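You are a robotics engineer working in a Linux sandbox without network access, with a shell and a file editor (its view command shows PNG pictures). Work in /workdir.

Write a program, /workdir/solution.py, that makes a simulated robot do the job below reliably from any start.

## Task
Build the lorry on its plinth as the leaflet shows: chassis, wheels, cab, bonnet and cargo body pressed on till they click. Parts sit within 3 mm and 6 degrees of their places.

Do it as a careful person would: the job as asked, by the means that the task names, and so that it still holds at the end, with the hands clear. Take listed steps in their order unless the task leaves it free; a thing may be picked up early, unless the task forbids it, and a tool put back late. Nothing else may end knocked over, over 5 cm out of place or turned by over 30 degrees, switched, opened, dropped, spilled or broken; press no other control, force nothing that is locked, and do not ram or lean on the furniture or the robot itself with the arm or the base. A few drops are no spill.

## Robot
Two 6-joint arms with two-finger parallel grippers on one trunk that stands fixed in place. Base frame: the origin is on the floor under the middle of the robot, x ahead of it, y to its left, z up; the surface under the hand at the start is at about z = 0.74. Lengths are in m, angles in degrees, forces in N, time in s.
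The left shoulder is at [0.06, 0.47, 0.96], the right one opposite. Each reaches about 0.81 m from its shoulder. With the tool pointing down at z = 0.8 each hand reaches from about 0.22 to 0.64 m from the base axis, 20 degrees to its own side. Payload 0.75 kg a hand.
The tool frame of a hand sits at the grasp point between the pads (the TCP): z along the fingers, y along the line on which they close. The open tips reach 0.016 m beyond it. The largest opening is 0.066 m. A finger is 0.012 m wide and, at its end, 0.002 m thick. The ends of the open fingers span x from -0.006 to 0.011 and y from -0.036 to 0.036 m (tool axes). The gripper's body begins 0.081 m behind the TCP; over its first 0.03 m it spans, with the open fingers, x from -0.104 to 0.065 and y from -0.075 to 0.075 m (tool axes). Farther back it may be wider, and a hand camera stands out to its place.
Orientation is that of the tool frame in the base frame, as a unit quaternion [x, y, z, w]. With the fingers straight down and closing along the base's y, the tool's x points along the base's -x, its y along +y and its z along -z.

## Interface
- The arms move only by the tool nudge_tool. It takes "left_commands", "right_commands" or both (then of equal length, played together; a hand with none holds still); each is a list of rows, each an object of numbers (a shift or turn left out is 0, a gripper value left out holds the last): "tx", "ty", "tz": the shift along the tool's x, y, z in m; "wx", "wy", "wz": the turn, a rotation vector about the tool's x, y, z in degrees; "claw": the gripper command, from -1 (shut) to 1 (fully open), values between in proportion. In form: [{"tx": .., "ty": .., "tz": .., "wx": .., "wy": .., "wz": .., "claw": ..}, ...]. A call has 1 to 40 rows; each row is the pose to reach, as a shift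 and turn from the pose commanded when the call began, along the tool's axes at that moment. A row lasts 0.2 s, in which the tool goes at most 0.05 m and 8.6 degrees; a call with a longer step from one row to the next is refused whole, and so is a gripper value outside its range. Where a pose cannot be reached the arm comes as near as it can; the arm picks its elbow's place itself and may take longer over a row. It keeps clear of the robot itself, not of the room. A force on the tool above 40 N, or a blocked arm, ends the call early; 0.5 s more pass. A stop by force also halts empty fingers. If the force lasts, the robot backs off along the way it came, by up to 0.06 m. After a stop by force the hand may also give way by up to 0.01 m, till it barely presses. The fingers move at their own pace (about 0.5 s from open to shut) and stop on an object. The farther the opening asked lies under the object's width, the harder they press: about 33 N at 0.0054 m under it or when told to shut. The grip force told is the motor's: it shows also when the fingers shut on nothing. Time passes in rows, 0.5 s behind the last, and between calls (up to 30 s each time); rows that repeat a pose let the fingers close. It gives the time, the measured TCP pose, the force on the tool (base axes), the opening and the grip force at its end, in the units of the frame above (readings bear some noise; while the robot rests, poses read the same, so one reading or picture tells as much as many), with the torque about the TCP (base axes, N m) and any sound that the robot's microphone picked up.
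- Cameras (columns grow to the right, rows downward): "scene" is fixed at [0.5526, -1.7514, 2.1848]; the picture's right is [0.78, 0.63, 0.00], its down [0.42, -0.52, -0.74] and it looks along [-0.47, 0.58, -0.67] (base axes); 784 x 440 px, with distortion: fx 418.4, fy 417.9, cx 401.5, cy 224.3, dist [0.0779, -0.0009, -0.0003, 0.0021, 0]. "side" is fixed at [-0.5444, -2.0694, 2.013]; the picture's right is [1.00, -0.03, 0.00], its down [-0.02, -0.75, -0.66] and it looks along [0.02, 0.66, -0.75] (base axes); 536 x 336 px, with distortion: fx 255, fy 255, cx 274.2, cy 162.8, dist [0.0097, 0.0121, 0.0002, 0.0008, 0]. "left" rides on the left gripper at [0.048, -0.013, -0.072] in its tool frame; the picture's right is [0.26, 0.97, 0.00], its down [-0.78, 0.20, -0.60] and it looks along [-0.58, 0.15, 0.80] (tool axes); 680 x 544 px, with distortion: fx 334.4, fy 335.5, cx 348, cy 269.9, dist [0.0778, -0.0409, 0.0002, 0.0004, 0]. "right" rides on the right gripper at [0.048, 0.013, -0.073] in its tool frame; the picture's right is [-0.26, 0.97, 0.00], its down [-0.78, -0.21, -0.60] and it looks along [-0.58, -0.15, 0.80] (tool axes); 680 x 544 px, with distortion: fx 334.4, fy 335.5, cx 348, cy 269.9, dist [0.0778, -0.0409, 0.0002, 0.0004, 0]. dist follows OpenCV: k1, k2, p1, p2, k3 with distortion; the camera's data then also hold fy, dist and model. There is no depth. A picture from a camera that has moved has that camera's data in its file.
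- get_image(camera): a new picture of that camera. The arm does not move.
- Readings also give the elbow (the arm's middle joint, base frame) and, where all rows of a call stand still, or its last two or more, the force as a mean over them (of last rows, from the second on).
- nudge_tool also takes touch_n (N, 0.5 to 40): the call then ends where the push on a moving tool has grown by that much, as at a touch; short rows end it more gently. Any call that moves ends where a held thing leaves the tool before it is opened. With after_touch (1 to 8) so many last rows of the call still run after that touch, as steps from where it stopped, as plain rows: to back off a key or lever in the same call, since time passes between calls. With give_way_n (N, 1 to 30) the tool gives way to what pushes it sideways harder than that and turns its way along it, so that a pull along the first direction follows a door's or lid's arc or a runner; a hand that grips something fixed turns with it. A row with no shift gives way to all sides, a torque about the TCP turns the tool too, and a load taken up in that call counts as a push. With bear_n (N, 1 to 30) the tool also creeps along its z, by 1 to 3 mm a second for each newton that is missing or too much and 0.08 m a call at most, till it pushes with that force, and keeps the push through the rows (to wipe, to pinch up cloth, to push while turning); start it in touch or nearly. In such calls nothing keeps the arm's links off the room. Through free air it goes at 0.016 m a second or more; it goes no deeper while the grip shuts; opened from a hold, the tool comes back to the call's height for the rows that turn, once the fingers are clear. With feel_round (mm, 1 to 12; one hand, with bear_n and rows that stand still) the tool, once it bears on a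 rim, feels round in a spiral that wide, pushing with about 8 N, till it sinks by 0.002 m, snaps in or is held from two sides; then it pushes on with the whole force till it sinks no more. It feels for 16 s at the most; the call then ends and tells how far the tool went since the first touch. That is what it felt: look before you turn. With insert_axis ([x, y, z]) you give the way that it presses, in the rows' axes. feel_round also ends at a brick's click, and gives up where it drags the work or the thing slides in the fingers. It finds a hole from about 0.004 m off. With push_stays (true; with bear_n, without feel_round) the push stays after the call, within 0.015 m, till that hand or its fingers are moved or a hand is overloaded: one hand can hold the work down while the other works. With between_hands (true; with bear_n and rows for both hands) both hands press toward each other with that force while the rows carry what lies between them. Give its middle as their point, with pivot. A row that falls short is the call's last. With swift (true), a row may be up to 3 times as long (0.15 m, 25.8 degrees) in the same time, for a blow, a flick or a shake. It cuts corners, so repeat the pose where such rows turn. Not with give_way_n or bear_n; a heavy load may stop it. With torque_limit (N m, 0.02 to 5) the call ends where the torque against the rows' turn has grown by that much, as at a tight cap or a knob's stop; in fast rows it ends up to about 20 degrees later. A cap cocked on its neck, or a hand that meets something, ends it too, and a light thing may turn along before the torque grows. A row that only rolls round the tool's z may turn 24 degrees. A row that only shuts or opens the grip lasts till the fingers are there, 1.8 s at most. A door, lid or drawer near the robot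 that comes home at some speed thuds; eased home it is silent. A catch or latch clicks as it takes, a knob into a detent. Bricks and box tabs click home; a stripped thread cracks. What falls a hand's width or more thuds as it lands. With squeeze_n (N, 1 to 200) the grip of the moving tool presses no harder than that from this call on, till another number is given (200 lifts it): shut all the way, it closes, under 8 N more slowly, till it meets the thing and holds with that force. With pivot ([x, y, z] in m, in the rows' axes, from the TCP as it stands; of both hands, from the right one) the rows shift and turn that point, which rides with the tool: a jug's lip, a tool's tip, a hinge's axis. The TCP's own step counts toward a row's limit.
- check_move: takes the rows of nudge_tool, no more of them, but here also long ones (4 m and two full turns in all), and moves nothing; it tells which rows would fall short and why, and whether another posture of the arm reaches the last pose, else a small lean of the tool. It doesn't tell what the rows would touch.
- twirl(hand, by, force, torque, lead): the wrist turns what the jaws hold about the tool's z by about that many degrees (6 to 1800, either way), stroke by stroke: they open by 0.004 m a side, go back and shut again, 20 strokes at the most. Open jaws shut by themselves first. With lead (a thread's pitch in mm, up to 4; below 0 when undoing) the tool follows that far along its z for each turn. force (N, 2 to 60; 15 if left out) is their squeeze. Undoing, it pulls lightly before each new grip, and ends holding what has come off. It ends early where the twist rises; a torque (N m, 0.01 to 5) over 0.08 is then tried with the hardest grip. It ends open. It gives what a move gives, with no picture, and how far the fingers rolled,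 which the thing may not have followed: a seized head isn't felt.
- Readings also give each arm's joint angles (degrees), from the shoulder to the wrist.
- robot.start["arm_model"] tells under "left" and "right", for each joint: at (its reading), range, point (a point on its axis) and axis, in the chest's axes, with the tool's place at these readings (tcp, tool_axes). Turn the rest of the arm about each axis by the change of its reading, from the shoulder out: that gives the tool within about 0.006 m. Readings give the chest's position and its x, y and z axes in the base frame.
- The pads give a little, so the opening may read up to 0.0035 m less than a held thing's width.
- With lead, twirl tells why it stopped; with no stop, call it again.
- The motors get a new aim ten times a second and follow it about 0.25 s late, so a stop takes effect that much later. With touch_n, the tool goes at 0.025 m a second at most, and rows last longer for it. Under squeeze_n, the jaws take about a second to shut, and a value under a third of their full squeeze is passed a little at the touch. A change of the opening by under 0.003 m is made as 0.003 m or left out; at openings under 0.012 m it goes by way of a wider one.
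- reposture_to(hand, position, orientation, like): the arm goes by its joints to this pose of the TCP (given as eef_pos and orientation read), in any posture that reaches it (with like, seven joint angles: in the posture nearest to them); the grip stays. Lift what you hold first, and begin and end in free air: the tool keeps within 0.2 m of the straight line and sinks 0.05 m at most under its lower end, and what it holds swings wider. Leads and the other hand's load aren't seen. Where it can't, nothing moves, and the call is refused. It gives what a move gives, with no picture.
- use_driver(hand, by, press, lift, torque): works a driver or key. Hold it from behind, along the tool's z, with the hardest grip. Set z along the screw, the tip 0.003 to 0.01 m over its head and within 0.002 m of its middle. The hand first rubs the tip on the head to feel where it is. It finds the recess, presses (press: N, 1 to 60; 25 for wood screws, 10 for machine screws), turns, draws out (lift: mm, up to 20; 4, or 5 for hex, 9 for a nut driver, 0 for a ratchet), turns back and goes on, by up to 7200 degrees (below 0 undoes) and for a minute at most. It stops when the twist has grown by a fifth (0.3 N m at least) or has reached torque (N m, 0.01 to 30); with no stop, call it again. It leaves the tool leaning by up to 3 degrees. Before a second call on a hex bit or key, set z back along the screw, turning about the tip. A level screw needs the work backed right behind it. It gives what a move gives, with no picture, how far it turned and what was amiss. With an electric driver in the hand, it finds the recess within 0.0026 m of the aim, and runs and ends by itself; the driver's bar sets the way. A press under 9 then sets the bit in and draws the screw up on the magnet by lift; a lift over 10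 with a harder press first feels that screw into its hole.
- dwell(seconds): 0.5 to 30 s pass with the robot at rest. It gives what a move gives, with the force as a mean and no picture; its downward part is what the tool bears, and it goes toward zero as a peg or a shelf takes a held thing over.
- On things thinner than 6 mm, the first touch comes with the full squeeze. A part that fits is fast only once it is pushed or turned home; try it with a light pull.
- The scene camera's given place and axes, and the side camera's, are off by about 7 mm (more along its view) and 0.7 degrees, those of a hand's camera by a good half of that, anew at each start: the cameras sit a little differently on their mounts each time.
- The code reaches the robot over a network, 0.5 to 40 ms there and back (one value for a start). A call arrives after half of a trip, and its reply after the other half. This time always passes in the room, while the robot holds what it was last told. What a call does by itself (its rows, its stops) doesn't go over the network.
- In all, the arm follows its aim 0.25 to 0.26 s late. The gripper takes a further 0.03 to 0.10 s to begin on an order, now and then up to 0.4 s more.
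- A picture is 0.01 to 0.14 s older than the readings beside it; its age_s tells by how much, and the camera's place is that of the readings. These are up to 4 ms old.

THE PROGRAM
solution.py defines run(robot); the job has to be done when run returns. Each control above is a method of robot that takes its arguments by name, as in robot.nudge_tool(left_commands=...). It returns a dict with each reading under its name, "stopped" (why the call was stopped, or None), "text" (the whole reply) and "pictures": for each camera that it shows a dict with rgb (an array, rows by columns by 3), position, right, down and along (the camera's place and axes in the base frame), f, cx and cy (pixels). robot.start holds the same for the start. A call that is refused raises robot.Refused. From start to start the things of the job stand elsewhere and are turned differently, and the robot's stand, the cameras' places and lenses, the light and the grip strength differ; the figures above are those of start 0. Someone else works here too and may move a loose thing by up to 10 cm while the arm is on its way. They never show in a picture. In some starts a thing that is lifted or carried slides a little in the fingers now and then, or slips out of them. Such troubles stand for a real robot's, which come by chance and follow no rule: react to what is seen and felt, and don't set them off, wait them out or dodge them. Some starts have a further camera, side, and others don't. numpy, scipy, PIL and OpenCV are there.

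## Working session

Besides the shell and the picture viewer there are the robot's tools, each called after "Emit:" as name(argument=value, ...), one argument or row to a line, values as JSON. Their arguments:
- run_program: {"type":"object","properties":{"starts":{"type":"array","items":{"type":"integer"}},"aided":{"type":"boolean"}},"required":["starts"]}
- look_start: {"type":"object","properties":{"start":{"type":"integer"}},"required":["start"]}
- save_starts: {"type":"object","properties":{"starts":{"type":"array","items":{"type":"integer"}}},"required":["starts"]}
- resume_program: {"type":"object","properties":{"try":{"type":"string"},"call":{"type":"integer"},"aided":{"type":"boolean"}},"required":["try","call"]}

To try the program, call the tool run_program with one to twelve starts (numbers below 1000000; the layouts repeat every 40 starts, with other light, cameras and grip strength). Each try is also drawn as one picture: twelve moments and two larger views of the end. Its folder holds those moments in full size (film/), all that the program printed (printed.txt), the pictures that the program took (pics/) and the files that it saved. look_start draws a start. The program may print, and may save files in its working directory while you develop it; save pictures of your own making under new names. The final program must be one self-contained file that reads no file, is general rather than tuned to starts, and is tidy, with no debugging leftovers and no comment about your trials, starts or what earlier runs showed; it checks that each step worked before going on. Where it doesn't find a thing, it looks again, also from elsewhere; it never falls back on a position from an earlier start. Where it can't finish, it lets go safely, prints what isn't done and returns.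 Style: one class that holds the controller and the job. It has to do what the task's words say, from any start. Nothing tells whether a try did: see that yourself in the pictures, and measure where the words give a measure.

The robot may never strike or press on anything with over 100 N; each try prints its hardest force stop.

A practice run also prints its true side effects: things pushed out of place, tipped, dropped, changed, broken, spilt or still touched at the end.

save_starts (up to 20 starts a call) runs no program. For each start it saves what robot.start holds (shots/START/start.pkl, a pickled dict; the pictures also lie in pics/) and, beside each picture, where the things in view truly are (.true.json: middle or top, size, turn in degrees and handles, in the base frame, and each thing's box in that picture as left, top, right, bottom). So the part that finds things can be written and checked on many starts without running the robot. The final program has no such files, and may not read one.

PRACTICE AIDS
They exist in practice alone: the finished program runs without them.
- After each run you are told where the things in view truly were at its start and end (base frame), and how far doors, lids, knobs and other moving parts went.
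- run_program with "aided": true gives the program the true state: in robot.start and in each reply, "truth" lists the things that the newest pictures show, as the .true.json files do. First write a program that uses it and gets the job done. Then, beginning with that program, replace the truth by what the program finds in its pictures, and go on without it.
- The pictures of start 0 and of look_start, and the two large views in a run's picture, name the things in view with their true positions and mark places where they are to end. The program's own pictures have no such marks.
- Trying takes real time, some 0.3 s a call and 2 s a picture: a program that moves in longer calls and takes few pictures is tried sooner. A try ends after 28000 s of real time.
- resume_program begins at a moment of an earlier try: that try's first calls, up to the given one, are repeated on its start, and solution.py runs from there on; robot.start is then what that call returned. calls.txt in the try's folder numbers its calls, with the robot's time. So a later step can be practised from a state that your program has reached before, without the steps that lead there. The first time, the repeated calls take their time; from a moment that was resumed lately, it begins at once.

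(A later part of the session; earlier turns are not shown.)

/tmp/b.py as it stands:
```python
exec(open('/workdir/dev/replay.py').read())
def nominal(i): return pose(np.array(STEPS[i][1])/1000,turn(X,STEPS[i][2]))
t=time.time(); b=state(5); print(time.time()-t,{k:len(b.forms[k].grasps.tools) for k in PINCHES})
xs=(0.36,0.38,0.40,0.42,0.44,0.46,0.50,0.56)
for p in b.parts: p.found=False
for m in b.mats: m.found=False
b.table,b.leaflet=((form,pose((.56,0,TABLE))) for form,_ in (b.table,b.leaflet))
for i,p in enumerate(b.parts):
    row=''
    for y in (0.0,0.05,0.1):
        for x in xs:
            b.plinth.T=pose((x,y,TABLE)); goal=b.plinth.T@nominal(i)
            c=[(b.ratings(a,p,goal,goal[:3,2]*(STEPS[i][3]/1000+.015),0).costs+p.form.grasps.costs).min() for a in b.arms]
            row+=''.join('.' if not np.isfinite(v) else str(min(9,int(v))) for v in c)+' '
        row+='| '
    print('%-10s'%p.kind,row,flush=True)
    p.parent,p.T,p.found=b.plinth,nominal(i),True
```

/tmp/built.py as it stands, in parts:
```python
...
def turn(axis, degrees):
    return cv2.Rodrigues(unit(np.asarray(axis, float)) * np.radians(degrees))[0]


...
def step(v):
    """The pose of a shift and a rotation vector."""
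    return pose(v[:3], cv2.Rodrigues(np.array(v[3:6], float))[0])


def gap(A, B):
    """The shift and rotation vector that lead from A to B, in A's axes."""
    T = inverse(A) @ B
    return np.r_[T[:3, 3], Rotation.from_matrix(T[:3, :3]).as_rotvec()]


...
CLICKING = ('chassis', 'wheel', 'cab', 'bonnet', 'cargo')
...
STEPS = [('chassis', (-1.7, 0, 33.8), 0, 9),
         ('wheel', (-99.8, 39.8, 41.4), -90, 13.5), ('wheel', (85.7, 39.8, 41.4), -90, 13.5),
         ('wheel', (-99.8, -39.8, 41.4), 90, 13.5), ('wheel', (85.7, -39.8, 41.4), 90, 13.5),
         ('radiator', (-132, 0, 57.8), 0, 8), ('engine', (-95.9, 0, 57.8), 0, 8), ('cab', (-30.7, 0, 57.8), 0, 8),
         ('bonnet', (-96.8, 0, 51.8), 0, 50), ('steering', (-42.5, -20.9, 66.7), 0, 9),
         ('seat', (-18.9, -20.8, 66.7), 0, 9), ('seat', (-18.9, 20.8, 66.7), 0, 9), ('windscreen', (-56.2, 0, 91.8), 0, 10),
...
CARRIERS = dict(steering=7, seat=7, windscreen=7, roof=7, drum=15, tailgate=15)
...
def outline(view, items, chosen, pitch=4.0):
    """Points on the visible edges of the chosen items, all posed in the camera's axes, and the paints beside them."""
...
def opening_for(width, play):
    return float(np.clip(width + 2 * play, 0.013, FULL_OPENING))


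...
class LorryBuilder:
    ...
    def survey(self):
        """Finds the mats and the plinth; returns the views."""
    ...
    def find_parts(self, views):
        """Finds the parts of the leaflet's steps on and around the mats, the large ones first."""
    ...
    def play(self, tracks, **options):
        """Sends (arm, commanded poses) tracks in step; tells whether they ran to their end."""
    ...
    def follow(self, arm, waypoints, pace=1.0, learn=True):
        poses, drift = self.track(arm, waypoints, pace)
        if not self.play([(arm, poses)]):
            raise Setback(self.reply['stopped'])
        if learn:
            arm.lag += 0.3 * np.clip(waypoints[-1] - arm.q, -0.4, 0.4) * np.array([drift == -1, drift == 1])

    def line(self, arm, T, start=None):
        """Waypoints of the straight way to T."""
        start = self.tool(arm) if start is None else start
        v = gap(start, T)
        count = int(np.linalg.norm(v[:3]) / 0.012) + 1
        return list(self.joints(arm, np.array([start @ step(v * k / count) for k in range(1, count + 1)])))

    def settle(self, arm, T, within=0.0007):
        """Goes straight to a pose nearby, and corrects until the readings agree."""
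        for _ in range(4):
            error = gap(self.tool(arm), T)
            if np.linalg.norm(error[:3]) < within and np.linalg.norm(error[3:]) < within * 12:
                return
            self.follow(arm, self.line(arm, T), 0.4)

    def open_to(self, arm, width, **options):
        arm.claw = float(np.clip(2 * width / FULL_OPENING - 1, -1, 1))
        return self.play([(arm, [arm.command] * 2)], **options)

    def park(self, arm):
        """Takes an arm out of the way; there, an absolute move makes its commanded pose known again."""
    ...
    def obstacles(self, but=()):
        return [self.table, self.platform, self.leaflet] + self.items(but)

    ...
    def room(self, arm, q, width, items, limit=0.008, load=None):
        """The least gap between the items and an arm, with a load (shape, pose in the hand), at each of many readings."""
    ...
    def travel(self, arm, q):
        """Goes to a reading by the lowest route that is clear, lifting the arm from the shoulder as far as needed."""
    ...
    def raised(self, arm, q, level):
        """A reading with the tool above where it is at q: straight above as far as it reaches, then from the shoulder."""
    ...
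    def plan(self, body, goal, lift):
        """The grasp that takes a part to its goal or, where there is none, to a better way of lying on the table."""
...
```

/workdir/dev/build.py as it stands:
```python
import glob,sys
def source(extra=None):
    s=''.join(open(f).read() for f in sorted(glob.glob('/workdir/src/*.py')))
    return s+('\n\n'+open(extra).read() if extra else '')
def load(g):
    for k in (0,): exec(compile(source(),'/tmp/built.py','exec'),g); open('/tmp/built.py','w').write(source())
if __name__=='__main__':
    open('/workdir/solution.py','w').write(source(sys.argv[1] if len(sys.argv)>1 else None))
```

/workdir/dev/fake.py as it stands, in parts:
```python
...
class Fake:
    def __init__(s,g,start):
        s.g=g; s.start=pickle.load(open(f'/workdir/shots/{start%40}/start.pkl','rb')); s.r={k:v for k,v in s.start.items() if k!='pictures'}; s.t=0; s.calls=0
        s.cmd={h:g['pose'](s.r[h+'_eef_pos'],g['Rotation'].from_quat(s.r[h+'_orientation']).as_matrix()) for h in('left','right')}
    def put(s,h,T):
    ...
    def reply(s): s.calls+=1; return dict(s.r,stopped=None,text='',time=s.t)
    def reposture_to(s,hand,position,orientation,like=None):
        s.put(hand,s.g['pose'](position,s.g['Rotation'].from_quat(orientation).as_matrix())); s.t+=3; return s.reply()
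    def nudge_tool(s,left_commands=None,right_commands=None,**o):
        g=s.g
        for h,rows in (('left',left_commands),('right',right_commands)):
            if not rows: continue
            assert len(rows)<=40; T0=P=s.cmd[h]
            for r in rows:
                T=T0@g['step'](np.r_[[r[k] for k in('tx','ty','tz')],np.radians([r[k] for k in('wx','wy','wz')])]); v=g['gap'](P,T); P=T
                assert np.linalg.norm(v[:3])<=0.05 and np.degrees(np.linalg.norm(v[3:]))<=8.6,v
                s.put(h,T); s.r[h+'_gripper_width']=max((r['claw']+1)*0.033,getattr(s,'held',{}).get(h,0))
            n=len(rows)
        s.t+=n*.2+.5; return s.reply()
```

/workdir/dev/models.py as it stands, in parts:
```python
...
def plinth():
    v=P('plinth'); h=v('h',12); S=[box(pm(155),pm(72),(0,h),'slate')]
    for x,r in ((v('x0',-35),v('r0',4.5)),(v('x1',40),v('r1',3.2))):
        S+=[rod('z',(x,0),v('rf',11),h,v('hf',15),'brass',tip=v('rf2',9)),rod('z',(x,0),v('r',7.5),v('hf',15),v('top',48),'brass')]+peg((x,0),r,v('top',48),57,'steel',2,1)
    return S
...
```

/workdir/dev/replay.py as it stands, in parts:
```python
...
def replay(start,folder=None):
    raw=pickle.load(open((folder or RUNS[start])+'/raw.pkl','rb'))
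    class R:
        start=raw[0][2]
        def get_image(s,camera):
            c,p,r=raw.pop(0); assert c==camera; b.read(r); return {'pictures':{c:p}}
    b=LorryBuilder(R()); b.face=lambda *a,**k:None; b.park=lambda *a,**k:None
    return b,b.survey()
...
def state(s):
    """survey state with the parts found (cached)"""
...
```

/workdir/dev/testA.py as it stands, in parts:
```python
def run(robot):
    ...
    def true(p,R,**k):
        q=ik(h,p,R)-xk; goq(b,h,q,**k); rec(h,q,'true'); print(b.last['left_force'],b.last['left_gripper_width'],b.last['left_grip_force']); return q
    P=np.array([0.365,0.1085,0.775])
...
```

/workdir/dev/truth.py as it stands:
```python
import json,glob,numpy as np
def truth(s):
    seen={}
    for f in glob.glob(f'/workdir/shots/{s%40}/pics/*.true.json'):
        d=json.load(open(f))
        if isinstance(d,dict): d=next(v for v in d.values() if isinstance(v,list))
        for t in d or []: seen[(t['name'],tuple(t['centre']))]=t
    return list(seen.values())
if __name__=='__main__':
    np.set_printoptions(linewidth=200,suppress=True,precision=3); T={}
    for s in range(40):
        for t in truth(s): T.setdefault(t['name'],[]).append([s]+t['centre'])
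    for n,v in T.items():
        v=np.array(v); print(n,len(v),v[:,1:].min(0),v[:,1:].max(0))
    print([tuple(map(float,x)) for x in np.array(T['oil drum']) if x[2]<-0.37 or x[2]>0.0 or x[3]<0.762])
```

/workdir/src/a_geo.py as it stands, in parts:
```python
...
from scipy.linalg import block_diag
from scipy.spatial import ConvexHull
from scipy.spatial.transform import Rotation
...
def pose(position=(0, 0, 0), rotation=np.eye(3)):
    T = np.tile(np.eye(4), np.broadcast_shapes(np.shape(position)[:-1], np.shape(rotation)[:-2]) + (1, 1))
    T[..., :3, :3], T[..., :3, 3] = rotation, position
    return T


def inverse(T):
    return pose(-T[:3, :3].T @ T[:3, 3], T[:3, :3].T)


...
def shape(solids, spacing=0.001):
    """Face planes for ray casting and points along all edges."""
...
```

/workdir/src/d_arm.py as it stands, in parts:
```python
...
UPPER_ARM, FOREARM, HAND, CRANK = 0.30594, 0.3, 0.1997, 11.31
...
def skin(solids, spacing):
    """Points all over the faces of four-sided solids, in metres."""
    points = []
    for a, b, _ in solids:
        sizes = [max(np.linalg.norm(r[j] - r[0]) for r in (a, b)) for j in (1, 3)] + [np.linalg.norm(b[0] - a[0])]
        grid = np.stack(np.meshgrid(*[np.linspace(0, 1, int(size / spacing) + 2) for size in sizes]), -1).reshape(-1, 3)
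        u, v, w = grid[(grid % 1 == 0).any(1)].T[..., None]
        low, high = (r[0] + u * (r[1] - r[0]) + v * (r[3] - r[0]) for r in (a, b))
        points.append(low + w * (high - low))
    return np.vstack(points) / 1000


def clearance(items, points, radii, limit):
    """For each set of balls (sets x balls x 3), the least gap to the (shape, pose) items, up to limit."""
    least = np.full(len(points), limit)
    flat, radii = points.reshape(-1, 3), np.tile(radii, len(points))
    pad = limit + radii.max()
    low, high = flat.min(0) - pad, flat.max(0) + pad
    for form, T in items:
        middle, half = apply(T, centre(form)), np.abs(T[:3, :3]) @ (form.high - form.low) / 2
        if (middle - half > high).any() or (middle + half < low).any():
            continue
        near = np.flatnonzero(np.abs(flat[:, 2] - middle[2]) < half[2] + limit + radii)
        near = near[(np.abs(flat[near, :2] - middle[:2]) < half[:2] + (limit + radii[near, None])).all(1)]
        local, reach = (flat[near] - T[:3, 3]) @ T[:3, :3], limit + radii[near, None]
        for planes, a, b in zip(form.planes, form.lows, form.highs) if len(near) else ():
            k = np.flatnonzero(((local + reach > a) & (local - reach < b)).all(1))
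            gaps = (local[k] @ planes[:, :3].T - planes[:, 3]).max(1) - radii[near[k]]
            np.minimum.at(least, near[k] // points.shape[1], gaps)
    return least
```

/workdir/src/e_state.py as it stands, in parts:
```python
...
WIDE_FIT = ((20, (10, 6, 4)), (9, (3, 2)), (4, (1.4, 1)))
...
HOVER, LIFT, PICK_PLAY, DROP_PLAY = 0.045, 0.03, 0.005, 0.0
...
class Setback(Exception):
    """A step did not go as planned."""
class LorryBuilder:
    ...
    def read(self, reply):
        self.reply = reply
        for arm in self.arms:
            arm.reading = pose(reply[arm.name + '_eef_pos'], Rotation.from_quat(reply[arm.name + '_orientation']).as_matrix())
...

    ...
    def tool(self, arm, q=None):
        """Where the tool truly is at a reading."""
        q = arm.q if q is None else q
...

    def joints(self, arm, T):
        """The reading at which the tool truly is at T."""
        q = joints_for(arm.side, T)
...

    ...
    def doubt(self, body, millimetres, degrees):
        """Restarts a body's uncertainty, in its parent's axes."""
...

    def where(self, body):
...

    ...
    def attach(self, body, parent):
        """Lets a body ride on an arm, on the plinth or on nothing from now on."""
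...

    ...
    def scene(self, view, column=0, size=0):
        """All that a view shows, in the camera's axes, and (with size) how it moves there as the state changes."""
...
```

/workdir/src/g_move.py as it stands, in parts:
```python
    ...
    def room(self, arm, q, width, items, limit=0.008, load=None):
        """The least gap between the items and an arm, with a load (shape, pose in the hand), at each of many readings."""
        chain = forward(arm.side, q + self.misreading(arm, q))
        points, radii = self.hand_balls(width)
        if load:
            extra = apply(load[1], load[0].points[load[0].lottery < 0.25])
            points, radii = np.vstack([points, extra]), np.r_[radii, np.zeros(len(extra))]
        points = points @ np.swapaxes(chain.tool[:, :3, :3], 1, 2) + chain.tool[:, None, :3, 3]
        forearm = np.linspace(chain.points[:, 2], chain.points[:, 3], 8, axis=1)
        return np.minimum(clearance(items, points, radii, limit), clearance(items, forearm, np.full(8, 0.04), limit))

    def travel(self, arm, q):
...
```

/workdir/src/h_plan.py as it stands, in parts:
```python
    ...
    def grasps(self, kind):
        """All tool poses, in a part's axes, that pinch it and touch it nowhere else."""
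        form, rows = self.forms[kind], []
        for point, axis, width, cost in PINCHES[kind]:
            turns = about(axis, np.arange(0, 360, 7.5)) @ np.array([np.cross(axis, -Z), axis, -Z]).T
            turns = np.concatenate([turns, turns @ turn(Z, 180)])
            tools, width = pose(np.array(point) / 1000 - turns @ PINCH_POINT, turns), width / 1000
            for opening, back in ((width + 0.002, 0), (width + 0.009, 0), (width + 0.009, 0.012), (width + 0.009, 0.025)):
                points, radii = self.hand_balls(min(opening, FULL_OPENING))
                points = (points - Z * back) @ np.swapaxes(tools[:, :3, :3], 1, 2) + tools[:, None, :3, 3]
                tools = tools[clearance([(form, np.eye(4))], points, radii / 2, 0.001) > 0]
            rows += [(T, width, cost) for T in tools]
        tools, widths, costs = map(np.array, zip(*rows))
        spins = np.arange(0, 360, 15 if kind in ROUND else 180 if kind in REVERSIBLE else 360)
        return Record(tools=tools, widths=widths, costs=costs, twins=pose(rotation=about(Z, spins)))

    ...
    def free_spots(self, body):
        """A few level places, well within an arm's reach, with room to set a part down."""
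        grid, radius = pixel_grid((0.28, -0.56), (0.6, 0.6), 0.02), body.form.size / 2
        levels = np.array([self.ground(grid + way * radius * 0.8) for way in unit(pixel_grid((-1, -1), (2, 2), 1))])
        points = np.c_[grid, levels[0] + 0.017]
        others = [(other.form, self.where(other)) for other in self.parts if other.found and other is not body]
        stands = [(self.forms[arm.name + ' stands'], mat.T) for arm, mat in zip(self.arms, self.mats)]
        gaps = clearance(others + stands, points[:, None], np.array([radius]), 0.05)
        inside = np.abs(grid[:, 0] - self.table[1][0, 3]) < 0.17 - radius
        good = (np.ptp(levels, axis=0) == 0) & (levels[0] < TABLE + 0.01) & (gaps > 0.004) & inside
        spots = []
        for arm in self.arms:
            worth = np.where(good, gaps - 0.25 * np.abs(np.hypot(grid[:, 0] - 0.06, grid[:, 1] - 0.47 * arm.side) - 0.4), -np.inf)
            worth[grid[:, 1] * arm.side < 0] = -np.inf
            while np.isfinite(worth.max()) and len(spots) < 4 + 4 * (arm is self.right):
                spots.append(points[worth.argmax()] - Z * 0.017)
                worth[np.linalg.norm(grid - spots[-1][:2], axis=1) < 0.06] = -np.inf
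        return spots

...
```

```bash
cd /workdir && cat /tmp/bash_jobs.1000/e0558bb40bc1/stdout | tail -n +14; kill -- -$(cat /tmp/bash_jobs.1000/e0558bb40bc1/pid); python3 - <<'E'
p='/workdir/src/d_arm.py'; s=open(p).read()
a=s.index("def clearance(")
s=s[:a]+'''def clearance(items, poses, points, radii, limit):
    """For balls that take each of many poses, the least gap to the (shape, pose) items, up to limit."""
    least, count = np.full(len(poses), limit), -(-len(points) // 40)
    picks = np.resize(np.arange(len(points)), (count, min(40, len(points))))
    points, radii = points[picks], np.broadcast_to(radii, len(points))[picks]
    middles = (points.min(1) + points.max(1)) / 2
    reaches = (np.linalg.norm(points - middles[:, None], axis=2) + radii).max(1)[:, None] + limit
    for form, T in items:
        relative = inverse(T) @ poses
        local = middles @ np.swapaxes(relative[:, :3, :3], 1, 2) + relative[:, None, :3, 3]
        k, group = np.nonzero(((local + reaches > form.low) & (local - reaches < form.high)).all(2) & (least[:, None] > -0.01))
        if not len(k):
            continue
        local = (points[group] @ np.swapaxes(relative[k, :3, :3], 1, 2) + relative[k, None, :3, 3]).reshape(-1, 3)
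        k, radius = np.repeat(k, picks.shape[1]), radii[group].ravel()
        near = ((local > form.low - limit - radii.max()) & (local < form.high + limit + radii.max())).all(1)
        k, radius, local = k[near], radius[near], local[near]
        for planes, low, high in zip(form.planes, form.lows, form.highs) if len(k) else ():
            near = ((local > low - limit - radius.max()) & (local < high + limit + radius.max())).all(1)
            np.minimum.at(least, k[near], (local[near] @ planes[:, :3].T - planes[:, 3]).max(1) - radius[near])
    return least
'''
s=s.replace("    return np.vstack(points) / 1000\n","    points = np.vstack(points) / 1000\n    return points[cKDTree(points).indices]\n")
open(p,'w').write(s)
p='/workdir/src/a_geo.py'; s=open(p).read()
s=s.replace("import ConvexHull","import ConvexHull, cKDTree")
open(p,'w').write(s)
p='/workdir/src/g_move.py'; s=open(p).read()
s=s.replace('''        points = points @ np.swapaxes(chain.tool[:, :3, :3], 1, 2) + chain.tool[:, None, :3, 3]
        forearm = np.linspace(chain.points[:, 2], chain.points[:, 3], 8, axis=1)
        return np.minimum(clearance(items, points, radii, limit), clearance(items, forearm, np.full(8, 0.04), limit))
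''','''        forearms = pose(chain.points[:, 2], chain.axes[:, 3, :, None] * -arm.side * Z)
        return np.minimum(clearance(items, chain.tool, points, radii, limit),
                          clearance(items, forearms, np.linspace(0 * Z, FOREARM * Z, 8), 0.04, limit))
''')
open(p,'w').write(s)
p='/workdir/src/h_plan.py'; s=open(p).read()
s=s.replace('''                points = (points - Z * back) @ np.swapaxes(tools[:, :3, :3], 1, 2) + tools[:, None, :3, 3]
                tools = tools[clearance([(form, np.eye(4))], points, radii / 2, 0.001) > 0]
''','''                tools = tools[clearance([(form, np.eye(4))], tools, points - Z * back, radii / 2, 0.001) > 0]
''')
s=s.replace("clearance(others + stands, points[:, None], np.array([radius]), 0.05)","clearance(others + stands, pose(points), np.zeros((1, 3)), radius, 0.05)")
open(p,'w').write(s)
E
sed -i 's/^for i,p in enumerate(b.parts):/t=time.time()\nfor i,p in enumerate(b.parts):\n    if i<10: p.parent,p.T,p.found=b.plinth,nominal(i),True; continue/; s/print(.%-10s.%p.kind,row,flush=True)/print("%-10s"%p.kind,row,int(time.time()-t),flush=True)/' /tmp/b.py; timeout 500 python3 /tmp/b.py
```

```text
windscreen 00 00 00 00 00 00 00 00 | 00 00 00 00 00 00 00 01 | 00 00 00 00 00 00 01 02 | 
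roof       11 11 11 11 22 22 22 33 | 12 12 12 12 12 12 23 34 | 02 02 03 13 13 13 14 25 | 
4.8527138233184814 {'chassis': 142, 'wheel': 192, 'radiator': 192, 'engine': 192, 'cab': 354, 'bonnet': 44, 'steering': 160, 'seat': 444, 'windscreen': 288, 'roof': 288, 'tank': 384, 'cargo': 266, 'drum': 192, 'tailgate': 288}
seat       33 33 33 33 33 43 43 54 | 33 33 33 33 34 34 34 45 | 34 34 34 34 34 35 3. 3. |  35
seat       33 33 33 33 33 34 34 44 | 34 34 34 34 34 34 3. 3. | 3. 3. 3. 3. 3. 3. 3. 3. |  74
windscreen 00 00 00 00 00 00 00 00 | 00 00 00 00 00 00 00 01 | 00 00 00 00 00 00 01 02 |  98
roof       11 11 11 11 22 22 22 33 | 12 12 12 12 12 12 23 34 | 02 02 03 13 13 13 14 25 |  107
tank       .. .. .. .. .. .. .. .. | 1. 1. .. .. .. .. .. .. | 0. 0. 1. 1. 3. .. .. .. |  161
cargo      00 00 00 00 11 22 44 .. | 00 01 01 02 03 04 14 4. | 03 03 04 04 04 04 0. 2. |  166
drum       00 01 01 03 13 24 5. .. | 02 02 03 04 0. 0. 1. .. | 03 05 0. 0. 0. 0. 0. 2. |  227
drum       10 10 20 30 31 42 .5 .. | 00 01 02 03 13 14 4. .. | 02 02 03 04 0. 0. 1. .. |  300
wheel      11 22 33 .. .. .. .. .. | 0. 0. 1. 1. 2. 3. .. .. | 0. 0. 0. 0. 0. 1. 3. .. |  359
tailgate   11 22 22 33 .5 .. .. .. | 12 13 14 2. 3. 5. .. .. | 14 1. 1. 1. 2. 2. .. .. |  366
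```

```bash
cd /workdir
cat > src/i_job.py <<'E'

    # ------------------------------------------------------------ handling parts

    def goal(self, index):
        """A part's place on the plinth, reckoned from the part that carries it."""
        nominal = [pose(np.array(place) / 1000, turn(X, angle)) for _, place, angle, _ in STEPS]
        carrier = 15 if index > 15 else CARRIERS.get(STEPS[index][0], 0)
        return self.parts[carrier].T @ inverse(nominal[carrier]) @ nominal[index] if index else nominal[0]

    def widest(self, arm, body, T, width, play):
        """The widest opening, up to some play, with which the fingers clear all but a part on their way to T."""
        q = self.joints(arm, T @ pose(np.outer([0, 0.012, 0.025, HOVER], -Z)))
        for share in (1, 0.7, 0.5, 0.35, 0.2):
            opening = opening_for(width, play * share)
            if self.room(arm, q, opening, self.obstacles([body] * (share < 0.6))).min() > 0.002 * share:
                break
        return opening

    def shake(self, body, millimetres, degrees):
        """Adds to a body's uncertainty."""
        k = np.arange(6) + body.slot
        self.covariance[k, k] += np.r_[np.ones(3) * millimetres / 1000, np.radians(np.ones(3) * degrees)] ** 2

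    def pick(self, body, grasp):
        arm, body.T = grasp.arm, body.T @ grasp.start
        self.open_to(arm, self.widest(arm, body, body.T @ grasp.tool, grasp.width, 0.012))
        self.travel(arm, self.joints(arm, body.T @ grasp.tool @ pose(-Z * HOVER)))
        self.doubt(body, (3, 3, 1), (2, 2, 4))
        self.observe(arm, WIDE_FIT)
        for back in (0.02, 0):
            self.settle(arm, body.T @ grasp.tool @ pose(-Z * back), 0.0015)
            self.observe(arm)
        self.settle(arm, body.T @ grasp.tool, 0.0015)
        self.open_to(arm, 0)
        if abs(arm.width - grasp.width + 0.0015) > 0.004:
            raise Setback('the fingers missed the ' + body.kind)
        self.attach(body, arm)
        error = gap(inverse(body.T), grasp.tool) * [1, 0, 1, 0, 1, 0]
        body.T = inverse(grasp.tool @ inverse(step(error)))
        self.follow(arm, self.line(arm, pose(Z * LIFT) @ self.tool(arm)), 0.4)

    def inspect(self, arm):
        """Looks how the part sits in the hand now."""
        self.doubt(arm.held, (2, 0.4, 2), (1.5, 4, 1.5))
        self.observe(arm, WIDE_FIT)

    def let_go(self, arm, parent, width):
        body = arm.held
        opening = self.widest(arm, body, self.tool(arm), width, 0.006)
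        self.attach(body, parent)
        self.open_to(arm, opening)
        self.follow(arm, self.line(arm, self.tool(arm) @ pose(-Z * HOVER)), 0.4)

    def bear(self, arm, way, force, rows=10, **options):
        """Pushes along a way given in the room."""
        axis = (way @ self.tool(arm)[:3, :3]).round(4).tolist()
        self.play([(arm, [arm.command] * rows)], bear_n=force, insert_axis=axis, **options)

    def offset(self, body, goal):
        return gap(self.plinth.T @ goal, self.where(body))

    def insert(self, index, grasp):
        arm, body, depth = grasp.arm, self.parts[index], STEPS[index][3] / 1000

        def target(height):
            return self.plinth.T @ self.goal(index) @ grasp.end @ pose(Z * height) @ inverse(body.T)

        def height():
            return self.offset(body, self.goal(index) @ grasp.end)[2]

        self.travel(arm, self.joints(arm, target(depth + 0.015)))
        self.inspect(arm)
        for _ in range(2):
            self.settle(arm, target(depth + 0.003), 0.0005)
            self.observe(arm)
        self.note('before', self.offset(body, self.goal(index) @ grasp.end))
        self.follow(arm, self.line(arm, target(-0.001)), 0.12, learn=False)
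        self.note('down', self.offset(body, self.goal(index) @ grasp.end))
        self.shake(body, (1, 0.2, 1), (1, 2, 1))
        self.observe(arm)
        self.note('seen', self.offset(body, self.goal(index) @ grasp.end))
        way = -(self.plinth.T @ self.goal(index))[:3, 2]
        if height() > max(depth - 0.004, 0.004):
            self.bear(arm, way, 8, 2, feel_round=4)
            self.note('felt', self.offset(body, self.goal(index) @ grasp.end))
        if body.kind in CLICKING and index < 16:
            self.sounds = ''
            for force in (8, 14, 20, 28):
                self.bear(arm, way, force, 15)
                self.note(f'pressed {force} {self.sounds}', self.offset(body, self.goal(index) @ grasp.end))
                if self.sounds:
                    break
            self.shake(self.plinth, (3, 3, 0), (0, 0, 2))
        self.shake(body, (1, 0.2, 1), (1, 2, 1))
        self.observe(arm, WIDE_FIT)
        self.note('seen', self.offset(body, self.goal(index) @ grasp.end))
        self.let_go(arm, self.plinth, grasp.width)
        self.doubt(body, 1, 1)
        self.observe(arm)
        self.note('result', self.offset(body, self.goal(index) @ grasp.end))
        body.T = body.T @ inverse(grasp.end)
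        self.follow(arm, [self.raised(arm, arm.q, self.tool(arm)[2, 3] + 0.05)])

    def fit(self, index):
        body, goal = self.parts[index], self.plinth.T @ self.goal(index)
        grasp = self.plan(body, goal, goal[:3, 2] * (STEPS[index][3] / 1000 + 0.015))
        self.note(f'plan {grasp.arm.name} {grasp.cost:.1f} {grasp.stop is not None}', gap(np.eye(4), grasp.tool))
        if not np.isfinite(grasp.cost) or grasp.stop is not None:
            raise Setback('no direct grasp')
        for arm in self.arms:
            if arm is not grasp.arm or arm.adrift:
                self.park(arm)
        self.pick(body, grasp)
        self.insert(index, grasp)
E
cat > dev/harness.py <<'E'
import pickle, time, traceback
np.set_printoptions(precision=1, suppress=True, linewidth=200)
class Logged:
    def __init__(s, robot, log): s.robot, s.log, s.start, s.Refused, s.n, s.t, s.calls = robot, log, robot.start, robot.Refused, 0, 0, []
    def __getattr__(s, name):
        def call(**k):
            r = getattr(s.robot, name)(**k); s.n += 1
            if name == 'get_image': s.picture = r['pictures'][k['camera']]; return r
            s.t = r.get('time', s.t)
            hands = [h for h in ('left', 'right') if h + '_commands' in k or k.get('hand') == h]
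            s.calls.append((s.n, name, k, {a: b for a, b in r.items() if a != 'pictures'}))
            extra = [l for l in r['text'].splitlines() if not l.startswith(('time', 'left', 'right', 'chest'))]
            s.log('  #%d %s %s %s' % (s.n, name[:6], ' '.join('%s n%d %s F%s w%.1f g%.0f' % (h[0], len(k.get(h + '_commands', [])),
                  np.array([k[h + '_commands'][-1][a] * 1e3 for a in ('tx', 'ty', 'tz')]) if h + '_commands' in k else '', np.array(r[h + '_force']), r[h + '_gripper_width'] * 1e3, r[h + '_grip_force']) for h in hands),
                  {a: b for a, b in k.items() if a not in ('left_commands', 'right_commands', 'position', 'orientation', 'like', 'hand')} or '') + ' | '.join(extra))
            return r
        return call
class Dev(LorryBuilder):
    def __init__(s, robot):
        s.file = open('log.txt', 'w'); s.k = 0; s.tag = 'survey'; s.shots = []
        super().__init__(Logged(robot, s.write))
    def write(s, text): s.file.write(text + '\n'); s.file.flush()
    def note(s, text, v=None):
        s.write('%5.0f %s: %s %s' % (s.robot.t, s.tag, text, '' if v is None else '%s %s' % (v[:3] * 1e3, np.degrees(v[3:]))))
    def snapshot(s):
        return dict(bodies=[(b.kind, b.T.copy(), b.found, None if b.parent is None else getattr(b.parent, 'name', 'plinth')) for b in s.bodies],
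                    cal=[a.calibration.copy() for a in s.arms], reply={k: v for k, v in s.reply.items() if k != 'pictures'}, cov=np.float32(s.covariance.diagonal()))
    def look(s, arm):
        view = super().look(arm); s.k += 1; view.k = s.k
        pic = dict(s.robot.picture); pic['rgb'] = cv2.imencode('.jpg', pic['rgb'], [1, 97])[1]
        pickle.dump((arm.name, pic, s.snapshot(), s.tag), open('v%03d.pkl' % s.k, 'wb'))
        return view
    def observe(s, arm, *a, **k):
        before = {id(b): s.where(b) for b in s.bodies}; tool = s.tool(arm)
        view = super().observe(arm, *a, **k)
        items, owners = s.scene(view); im = np.ascontiguousarray((255 * np.clip(view.rgb / 255, 0, 1) ** 0.75).astype(np.uint8)[..., ::-1])
        e = outline(view, items, [i for i, o in enumerate(owners) if o is not None], 4.0)
        for (u, v), i in zip(e.uv, e.item): im[int(v + .5), int(u + .5)] = (0, 255, 255) if owners[i] is arm.held else (255, 0, 255)
        cv2.putText(im, '%d %s' % (s.k, s.tag), (5, 535), 0, 0.7, (0, 255, 0), 2); cv2.imwrite('ov%03d.jpg' % s.k, im, [1, 92])
        s.write('  look %d tool moved %s ' % (s.k, gap(tool, s.tool(arm))[:3] * 1e3) + ' '.join('%s:%.2f/%d' % (b.kind[:4], b.score, b.seen) for b in s.bodies if b.found and b.seen > 60))
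        return view
    def finish(s):
        pickle.dump(s.robot.calls, open('calls.pkl', 'wb'))
E
cat > /tmp/t.py <<'E'
def run(robot):
    b = Dev(robot)
    try:
        b.find_parts(b.survey())
        for i in (0, 5, 6, 7, 8, 1, 9):
            b.tag = '%d %s' % (i, STEPS[i][0])
            b.fit(i)
    except Exception:
        b.write(traceback.format_exc()); print(traceback.format_exc()[-300:])
    b.finish()
E
cat dev/harness.py /tmp/t.py > /tmp/t2.py; python3 dev/build.py /tmp/t2.py
cat > dev/dry.py <<'E'
"""dry run of the job code on the kinematic fake (no vision): python3 dev/dry.py start steps..."""
exec(open('/workdir/dev/replay.py').read()); exec(open('/workdir/dev/harness.py').read())
from fake import Fake
os.chdir('/tmp'); s=int(sys.argv[1]); a=state(s); f=Fake(globals(),s); f.Refused=ValueError; f.held={}
b=Dev(f); b.write=b.robot.log=(lambda t:None if t.startswith('  #') else print(t))
for k in('bodies','mats','plinth','parts','covariance','table','leaflet'): setattr(b,k,getattr(a,k))
for x,y in zip(b.arms,a.arms): x.calibration=y.calibration; b.park(x)
b.observe=lambda *a,**k:None
pick,let_go=b.pick,b.let_go
def pk(body,g): f.held[g.arm.name]=g.width-.001; return pick(body,g)
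def lg(arm,*a): f.held[arm.name]=0; return let_go(arm,*a)
b.pick,b.let_go=pk,lg
for i in map(int,sys.argv[2:]):
    b.tag='%d %s'%(i,STEPS[i][0]); t=time.time(); b.fit(i); print('cpu %.1f calls %d'%(time.time()-t,f.calls))
E
python3 dev/dry.py 5 0 5 6 7 8 1 9 2>&1 | grep -v "seen\|pressed\|down\|before" | tail -30
```

```text
    6 0 chassis: plan left 0.3 False [-0.4  0.  30. ] [  0. 180.   0.]
   38 0 chassis: result [ 0.1 -0.1 -1. ] [-0. -0.  0.]
cpu 0.7 calls 18
   39 5 radiator: plan left 0.3 False [-0.   5.1 41.4] [ 123.4 -123.4    8.1]
   62 5 radiator: result [-0.  0. -1.] [0. 0. 0.]
cpu 1.2 calls 30
   63 6 engine: plan left 0.9 False [-5.1 -0.  26.4] [179.6   0.   11.8]
   86 6 engine: result [ 0. -0. -1.] [-0. -0.  0.]
cpu 1.0 calls 42
   87 7 cab: plan left 0.2 False [ 0.  -3.6 47. ] [127.3 127.3   0. ]
  123 7 cab: result [-0. -0. -1.] [-0.  0.  0.]
cpu 1.0 calls 58
  124 8 bonnet: plan left 0.3 False [ 9.1  0.  46.4] [  -0.  -172.5   -0. ]
  161 8 bonnet: result [-0.  0. -1.] [0. 0. 0.]
cpu 0.6 calls 74
  162 1 wheel: plan left 35.7 True [10.2  0.   9.3] [  -0.  -142.5   -0. ]
Traceback (most recent call last):
  File "/workdir/dev/dry.py", line 14, in <module>
    b.tag='%d %s'%(i,STEPS[i][0]); t=time.time(); b.fit(i); print('cpu %.1f calls %d'%(time.time()-t,f.calls))
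                                                  ~~~~~^^^
  File "/tmp/built.py", line 1347, in fit
    raise Setback('no direct grasp')
Setback: no direct grasp
```

```bash
cd /workdir && sed -i 's/for i in (0, 5, 6, 7, 8, 1, 9)/for i in (0, 1, 2, 5, 6, 7, 8, 9, 10)/' /tmp/t.py && cp /tmp/t.py dev/t_job.py && cat > dev/mk.sh <<'E'
#!/bin/sh
# builds solution.py = src + harness + given test
cat /workdir/dev/harness.py "$1" > /tmp/t2.py && python3 /workdir/dev/build.py /tmp/t2.py && python3 -m py_compile /workdir/solution.py
E
chmod +x dev/mk.sh && dev/mk.sh dev/t_job.py
```

```text
(no output)
```

Emit:
run_program(
  starts=[5,28,6],
)

```text
start 5: the program ran to its end; ended at 220 s after 93 calls; force stops 1, the hardest at 59 N; side effects: none; picture: runs/011_start5/film.png
truly, at the start (base frame, m): slate plinth middle [0.4, 0.106, 0.768], turned -94.0 degrees; lorry engine middle [0.267, 0.415, 0.765], turned 78.0 degrees; lorry radiator middle [0.383, 0.549, 0.762], turned 7.0 degrees; lorry seat middle [0.477, 0.524, 0.77], turned -55.0 degrees; lorry seat middle [0.459, 0.432, 0.77], turned -45.0 degrees; steering column middle [0.458, 0.373, 0.767], turned -90.0 degrees; lorry windscreen middle [0.549, -0.204, 0.767], turned -88.0 degrees; cab roof middle [0.522, -0.083, 0.756], turned -88.0 degrees; lorry fuel tank middle [0.532, 0.493, 0.763], turned -90.0 degrees; oil drum middle [0.452, -0.076, 0.769], turned -115.0 degrees; oil drum middle [0.266, -0.22, 0.769], turned 68.0 degrees; tailgate middle [0.507, -0.206, 0.761], turned -88.0 degrees; lorry chassis middle [0.408, 0.267, 0.764], turned -90.0 degrees; lorry cab middle [0.528, 0.385, 0.787], turned -90.0 degrees; lorry bonnet middle [0.377, 0.401, 0.773], turned -90.0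 degrees; cargo body middle [0.284, -0.067, 0.772], turned -2.0 degrees
truly, at the end (base frame, m): slate plinth middle [0.417, -0.082, 0.768], turned -72.0 degrees; lorry engine middle [0.267, 0.415, 0.765], turned 78.0 degrees; lorry radiator middle [0.383, 0.549, 0.762], turned 7.0 degrees; lorry seat middle [0.477, 0.524, 0.77], turned -55.0 degrees; lorry seat middle [0.459, 0.432, 0.77], turned -45.0 degrees; steering column middle [0.458, 0.373, 0.767], turned -90.0 degrees; lorry windscreen middle [0.614, -0.291, 0.767], turned -72.0 degrees; cab roof middle [0.555, -0.181, 0.756], turned -72.0 degrees; lorry fuel tank middle [0.532, 0.493, 0.763], turned -90.0 degrees; oil drum middle [0.487, -0.193, 0.769], turned -100.0 degrees; oil drum middle [0.345, -0.381, 0.769], turned 83.0 degrees; tailgate middle [0.574, -0.304, 0.761], turned -73.0 degrees; lorry chassis middle [0.415, -0.082, 0.792], turned -72.0 degrees; lorry cab middle [0.528, 0.385, 0.787], turned -90.0 degrees; lorry bonnet middle [0.377, 0.401, 0.773], turned -90.0 degrees; cargo body middle [0.333, -0.248, 0.772], turned 16.0 degrees
^^^^^^^^^^^^^^^^^^^^^^^^^^^^^^^^^^^
  File "solution.py", line 1031, in follow
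    raise Setback(self.reply['stopped'])
<run_path>.Setback: stopped in row 3 (left hand): the force on the tool passed its limit at 59 N (the readings are from after the stop); the commanded pose is now the measured one

start 28: the program ran to its end; ended at 199 s after 85 calls; force stops 1, the hardest at 40 N; side effects: lorry plinth is still touched; lorry wheel is still touched; picture: runs/011_start28/film.png
truly, at the start (base frame, m): slate plinth middle [0.37, 0.053, 0.768], turned -91.0 degrees; lorry engine middle [0.231, 0.327, 0.765], turned -168.0 degrees; lorry radiator middle [0.324, 0.295, 0.77], turned 169.0 degrees; lorry seat middle [0.293, 0.491, 0.77], turned 179.0 degrees; lorry seat middle [0.421, 0.504, 0.767], turned -52.0 degrees; steering column middle [0.352, 0.498, 0.759], turned -168.0 degrees; lorry windscreen middle [0.499, -0.252, 0.767], turned -91.0 degrees; cab roof middle [0.468, -0.121, 0.756], turned -102.0 degrees; lorry fuel tank middle [0.482, 0.443, 0.763], turned -90.0 degrees; oil drum middle [0.369, -0.072, 0.769], turned -15.0 degrees; oil drum middle [0.453, -0.363, 0.769], turned -135.0 degrees; tailgate middle [0.457, -0.251, 0.761], turned -91.0 degrees; lorry chassis middle [0.358, 0.217, 0.764], turned -90.0 degrees; lorry cab middle [0.478, 0.335, 0.787], turned -90.0 degrees; lorry bonnet middle [0.326, 0.389, 0.773], turned -5.0 degrees; cargo body middle [0.272, -0.129, 0.772], turned -91.0 degrees
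truly, at the end (base frame, m): slate plinth middle [0.37, 0.053, 0.768], turned -91.0 degrees; lorry engine middle [0.234, 0.328, 0.765], turned -168.0 degrees; lorry radiator middle [0.326, 0.295, 0.77], turned 169.0 degrees; lorry seat middle [0.297, 0.549, 0.747], turned 178.0 degrees; lorry seat middle [0.423, 0.504, 0.766], turned -48.0 degrees; steering column middle [0.352, 0.498, 0.759], turned -168.0 degrees; lorry windscreen middle [0.499, -0.252, 0.767], turned -91.0 degrees; cab roof middle [0.468, -0.121, 0.756], turned -102.0 degrees; lorry fuel tank middle [0.485, 0.442, 0.763], turned -90.0 degrees; oil drum middle [0.369, -0.072, 0.769], turned -15.0 degrees; oil drum middle [0.453, -0.363, 0.769], turned -135.0 degrees; tailgate middle [0.457, -0.251, 0.761], turned -91.0 degrees; lorry chassis middle [0.368, 0.053, 0.791], turned -91.0 degrees; lorry cab middle [0.481, 0.334, 0.787], turned -90.0 degrees; lorry bonnet middle [0.329, 0.389, 0.773], turned -6.0 degrees; cargo body middle [0.272, -0.129, 0.772], turned -91.0 degrees
~~~~~~^^^^^^^^^^^^^^^^^^^^^^^^^^^^^
  File "solution.py", line 1031, in follow
    raise Setback(self.reply['stopped'])
<run_path>.Setback: stopped in row 3 (left hand): the force on the tool passed its limit at 40 N (the readings are from after the stop); the commanded pose is now the measured one

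start 6: the program ran to its end; ended at 206 s after 94 calls; force stops 1, the hardest at 40 N; side effects: lorry plinth is still touched; lorry wheel is still touched; picture: runs/011_start6/film.png
truly, at the start (base frame, m): slate plinth middle [0.464, 0.064, 0.768], turned -91.0 degrees; lorry engine middle [0.338, 0.317, 0.765], turned -90.0 degrees; lorry radiator middle [0.332, 0.387, 0.77], turned -90.0 degrees; lorry seat middle [0.541, 0.482, 0.77], turned -51.0 degrees; lorry seat middle [0.508, 0.375, 0.77], turned -27.0 degrees; steering column middle [0.5, 0.305, 0.767], turned 128.0 degrees; lorry windscreen middle [0.585, -0.252, 0.767], turned -91.0 degrees; cab roof middle [0.566, -0.091, 0.756], turned 148.0 degrees; lorry fuel tank middle [0.615, 0.444, 0.763], turned -65.0 degrees; oil drum middle [0.514, -0.039, 0.754], turned 178.0 degrees; oil drum middle [0.481, -0.245, 0.769], turned 92.0 degrees; tailgate middle [0.543, -0.251, 0.761], turned -91.0 degrees; lorry chassis middle [0.458, 0.217, 0.764], turned -90.0 degrees; lorry cab middle [0.578, 0.335, 0.787], turned -90.0 degrees; lorry bonnet middle [0.427, 0.351, 0.773], turned -90.0 degrees; cargo body middle [0.338, -0.123, 0.772], turned -136.0 degrees
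truly, at the end (base frame, m): slate plinth middle [0.464, 0.064, 0.768], turned -91.0 degrees; lorry engine middle [0.341, 0.318, 0.765], turned -91.0 degrees; lorry radiator middle [0.335, 0.388, 0.77], turned -90.0 degrees; lorry seat middle [0.545, 0.481, 0.77], turned -52.0 degrees; lorry seat middle [0.511, 0.375, 0.77], turned -27.0 degrees; steering column middle [0.502, 0.305, 0.767], turned 127.0 degrees; lorry windscreen middle [0.585, -0.252, 0.767], turned -91.0 degrees; cab roof middle [0.566, -0.091, 0.756], turned 148.0 degrees; lorry fuel tank middle [0.619, 0.443, 0.763], turned -65.0 degrees; oil drum middle [0.514, -0.039, 0.754], turned 178.0 degrees; oil drum middle [0.481, -0.245, 0.769], turned 92.0 degrees; tailgate middle [0.543, -0.251, 0.761], turned -91.0 degrees; lorry chassis middle [0.462, 0.064, 0.791], turned -90.0 degrees; lorry cab middle [0.58, 0.334, 0.787], turned -91.0 degrees; lorry bonnet middle [0.43, 0.352, 0.773], turned -91.0 degrees; cargo body middle [0.338, -0.123, 0.772], turned -136.0 degrees
^^^^^^^^^^^^^^^^^^^^^^^^^^^^^^^^^^^
  File "solution.py", line 1031, in follow
    raise Setback(self.reply['stopped'])
<run_path>.Setback: stopped in row 6 (left hand): the force on the tool passed its limit at 40 N (the readings are from after the stop); the commanded pose is now the measured one
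```

```bash
cd /workdir && grep -v "^  look" runs/011_start5/log.txt | sed -n '19,200p' | cut -c1-330 | grep -v "^  File\|^    " | head -80
```

```text
   87 0 chassis: plan left 0.3 False [-0.4  0.  30. ] [  0. 180.   0.]
  #31 nudge_ l n2 [0. 0. 0.] F[-0.2 -0.5 -0.1] w66.1 g0 
  #32 nudge_ l n13 [ -75.9 -203.8  210.5] F[-0.6  0.7 -0.2] w66.1 g0 
  #34 nudge_ l n5 [-0.2  1.  24.6] F[-1.7  1.1  0.4] w66.1 g0 
  #35 nudge_ l n3 [-0.2 -0.1 -0.2] F[ 2.  -1.1  0. ] w66.1 g0 
  #37 nudge_ l n4 [-0.4  1.  19.9] F[-1.9  0.7 -0.2] w66.1 g0 
  #38 nudge_ l n3 [-0.4  0.   0. ] F[-1.7  1.1 -1.1] w66.1 g0 
  #40 nudge_ l n2 [0. 0. 0.] F[-1.6  1.6  0.5] w39.2 g33 
  #41 nudge_ l n5 [  1.4  -0.8 -30.4] F[ 2.   0.1 -1.7] w39.2 g33 
  #42 nudge_ l n13 [  19.1 -162.6  -17.7] F[ 0.9  0.4 -1.3] w39.2 g33 
  #44 nudge_ l n3 [ 0.4  1.6 12.4] F[-1.3  0.5 -2.3] w39.2 g32 
  #45 nudge_ l n3 [-0.1  0.  -0.2] F[ 1.8 -1.7 -0.3] w39.2 g33 
  #46 nudge_ l n3 [0.1 0.1 0.1] F[-0.2  0.  -2. ] w39.2 g33 
  #47 nudge_ l n3 [-0.   0.1 -0. ] F[-1.3  1.1 -1.9] w39.2 g33 
  #49 nudge_ l n3 [-0.6 -0.  -0.2] F[ 0.1 -1.3 -0.5] w39.2 g32 
  #50 nudge_ l n3 [-0.1 -0.  -0.1] F[ 1.4 -2.3 -0.9] w39.2 g33 
  #51 nudge_ l n3 [-0.1 -0.  -0. ] F[ 0.5  0.5 -1.1] w39.2 g33 
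  #52 nudge_ l n3 [ 0.1  0.1 -0. ] F[ 1.  -1.8 -1.1] w39.2 g33 
  143 0 chassis: before [ 0.3 -0.4 11.7] [-0.2 -0.1 -0.1]
  #54 nudge_ l n6 [-0.5  0.6 13. ] F[-5.5  6.1  7.6] w39.2 g33 
  145 0 chassis: down [1.2 0.  8.1] [-0.2 -0.3 -0.1]
  145 0 chassis: seen [ 0.9 -0.1  8.3] [-0.1 -0.2 -0.1]
  #56 nudge_ l n2 [0. 0. 0.] F[-0.5 -1.3  5.2] w39.2 g33 {'bear_n': 8, 'insert_axis': [0.0071, -0.0015, 1.0], 'feel_round': 4}the left tool went since the first touch: [-0.0002, 0.0003, -0.0066] | stopped in row 2 (left hand): it sank and bears again, or is held from two sides; the commanded pose is now the measured one
  152 0 chassis: felt [0.3 0.4 1.7] [-0.1 -0.1 -0. ]
  #57 nudge_ l n15 [0. 0. 0.] F[-1.1  2.2  7.5] w39.2 g33 {'bear_n': 8, 'insert_axis': [0.0067, -0.0011, 1.0]}
  155 0 chassis: pressed 8  [0.4 0.3 1.6] [-0.2 -0.1 -0. ]
  #58 nudge_ l n15 [0. 0. 0.] F[-4.4  6.  14.8] w39.2 g33 {'bear_n': 14, 'insert_axis': [0.0067, 0.0009, 1.0]}
  159 0 chassis: pressed 14  [0.6 0.3 1.6] [-0.2 -0.4 -0. ]
  #59 nudge_ l n15 [0. 0. 0.] F[-7.   9.  19.4] w39.2 g33 {'bear_n': 20, 'insert_axis': [0.0107, 0.0009, 0.9999]}
  162 0 chassis: pressed 20  [0.8 0.2 1.5] [-0.2 -0.5 -0. ]
  #60 nudge_ l n15 [0. 0. 0.] F[-11.3  12.7  26.5] w39.2 g33 {'bear_n': 28, 'insert_axis': [0.0127, 0.0009, 0.9999]}
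  166 0 chassis: pressed 28  [0.9 0.1 1.3] [-0.3 -0.6 -0. ]
  166 0 chassis: seen [-0.4  0.2  1.5] [-0.2 -0.1  0. ]
  #62 nudge_ l n2 [0. 0. 0.] F[0.3 0.1 0.9] w52.2 g0 
  #63 nudge_ l n6 [ -2.6  -6.2 -44.9] F[ 2.2 -2.  -0.2] w52.2 g0 
  169 0 chassis: result [-1.3  0.2  2.1] [ 0.4 -0.   0. ]
  #65 nudge_ l n4 [ -0.4  -5.3 -39.8] F[ 0.3 -2.   0.6] w52.2 g0 
  171 1 wheel: plan left 1.0 False [-10.7   0.    6.6] [  0. 105.   0.]
  #66 nudge_ l n19 [  94.   351.7 -178.4] F[0.  0.  0.2] w52.2 g0 
  #67 repost l n0  F[-2.6  0.9 -3. ] w52.2 g0 
  #68 nudge_ l n2 [0. 0. 0.] F[-2.4 -0.3 -1.4] w66.1 g0 
  #69 nudge_ l n19 [ 29.1  54.9 192.9] F[-0.7 -0.2 -0.9] w66.1 g0 
  #71 nudge_ l n5 [ 0.   1.  25.4] F[-1.  -0.1 -1.8] w66.1 g0 
  #72 nudge_ l n3 [0.1 0.3 0.1] F[-0.7 -0.1 -1.5] w66.1 g0 
  #73 nudge_ l n3 [0.1 0.3 0.1] F[ 1.1 -0.3 -1.7] w66.1 g0 
  #75 nudge_ l n4 [-0.9  0.5 20. ] F[-0.8 -0.1 -0.6] w66.1 g0 
  #77 nudge_ l n2 [0. 0. 0.] F[-0.8 -0.4 -0.5] w50.4 g33 
  #78 nudge_ l n5 [  9.3  -0.4 -29.5] F[-0.7  0.1  0.5] w50.4 g33 
  #79 nudge_ l n20 [310.1   6.5 109.1] F[ 0.2 -1.7 -1.4] w50.4 g34 
  #81 nudge_ l n3 [11.8 -0.1  3.8] F[ 0.2 -0.5 -0.5] w50.4 g33 
  #82 nudge_ l n3 [-0.2  0.2 -0. ] F[ 0.1 -0.1 -1.2] w50.4 g33 
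  200 1 wheel: before [ 0.4  0.2 16.4] [ 0.  -0.2 -0.1]
  #85 nudge_ l n8 [16.7  0.6  5.1] F[-1.3  5.8  1.2] w50.4 g33 
  203 1 wheel: down [ 0.7 -0.7  2.4] [-0.3 -0.4  0.3]
  203 1 wheel: seen [ 1.3 -0.5  2.8] [-0.4 -0.6  0.3]
  #87 nudge_ l n15 [0. 0. 0.] F[-6.1 10.2 -0.8] w50.4 g32 {'bear_n': 8, 'insert_axis': [0.9661, 0.0041, 0.2583]}
  206 1 wheel: pressed 8  [-0.1  0.2 -1.5] [-0.3 -0.8  0.2]
  #88 nudge_ l n15 [0. 0. 0.] F[-6.6 12.7  2. ] w50.4 g33 {'bear_n': 14, 'insert_axis': [0.9672, 0.0025, 0.254]}
  210 1 wheel: pressed 14  [ -1.9  -1.3 -28.9] [-1.2 -0.8  0.3]
  #89 nudge_ l n15 [0. 0. 0.] F[-5.7 17.4  1.7] w50.4 g33 {'bear_n': 20, 'insert_axis': [0.967, 0.0181, 0.2541]}
  214 1 wheel: pressed 20  [ -2.7  -7.3 -74. ] [-2.5 -1.1  0.1]
  #90 nudge_ l n15 [0. 0. 0.] F[-3.4 15.7 -2.7] w50.8 g33 {'bear_n': 28, 'insert_axis': [0.9675, 0.0405, 0.2498]}
  217 1 wheel: pressed 28  [  -5.1  -12.7 -154.1] [-4.3 -1.2 -0.1]
  217 1 wheel: seen [  -5.1  -12.6 -154.1] [-4.3 -1.2 -0.1]
  #92 nudge_ l n2 [0. 0. 0.] F[-2.4  8.8 -0.7] w63.3 g0 
  #93 nudge_ l n9 [158.3   3.7  -4.9] F[ 4.  -6.9 -0.4] w63.7 g0 stops so far: 1, the hardest at 59 N | stopped in row 3 (left hand): the force on the tool passed its limit at 59 N (the readings are from after the stop); the commanded pose is now the measured one
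Traceback (most recent call last):
<run_path>.Setback: stopped in row 3 (left hand): the force on the tool passed its limit at 59 N (the readings are from after the stop); the commanded pose is now the measured one
```

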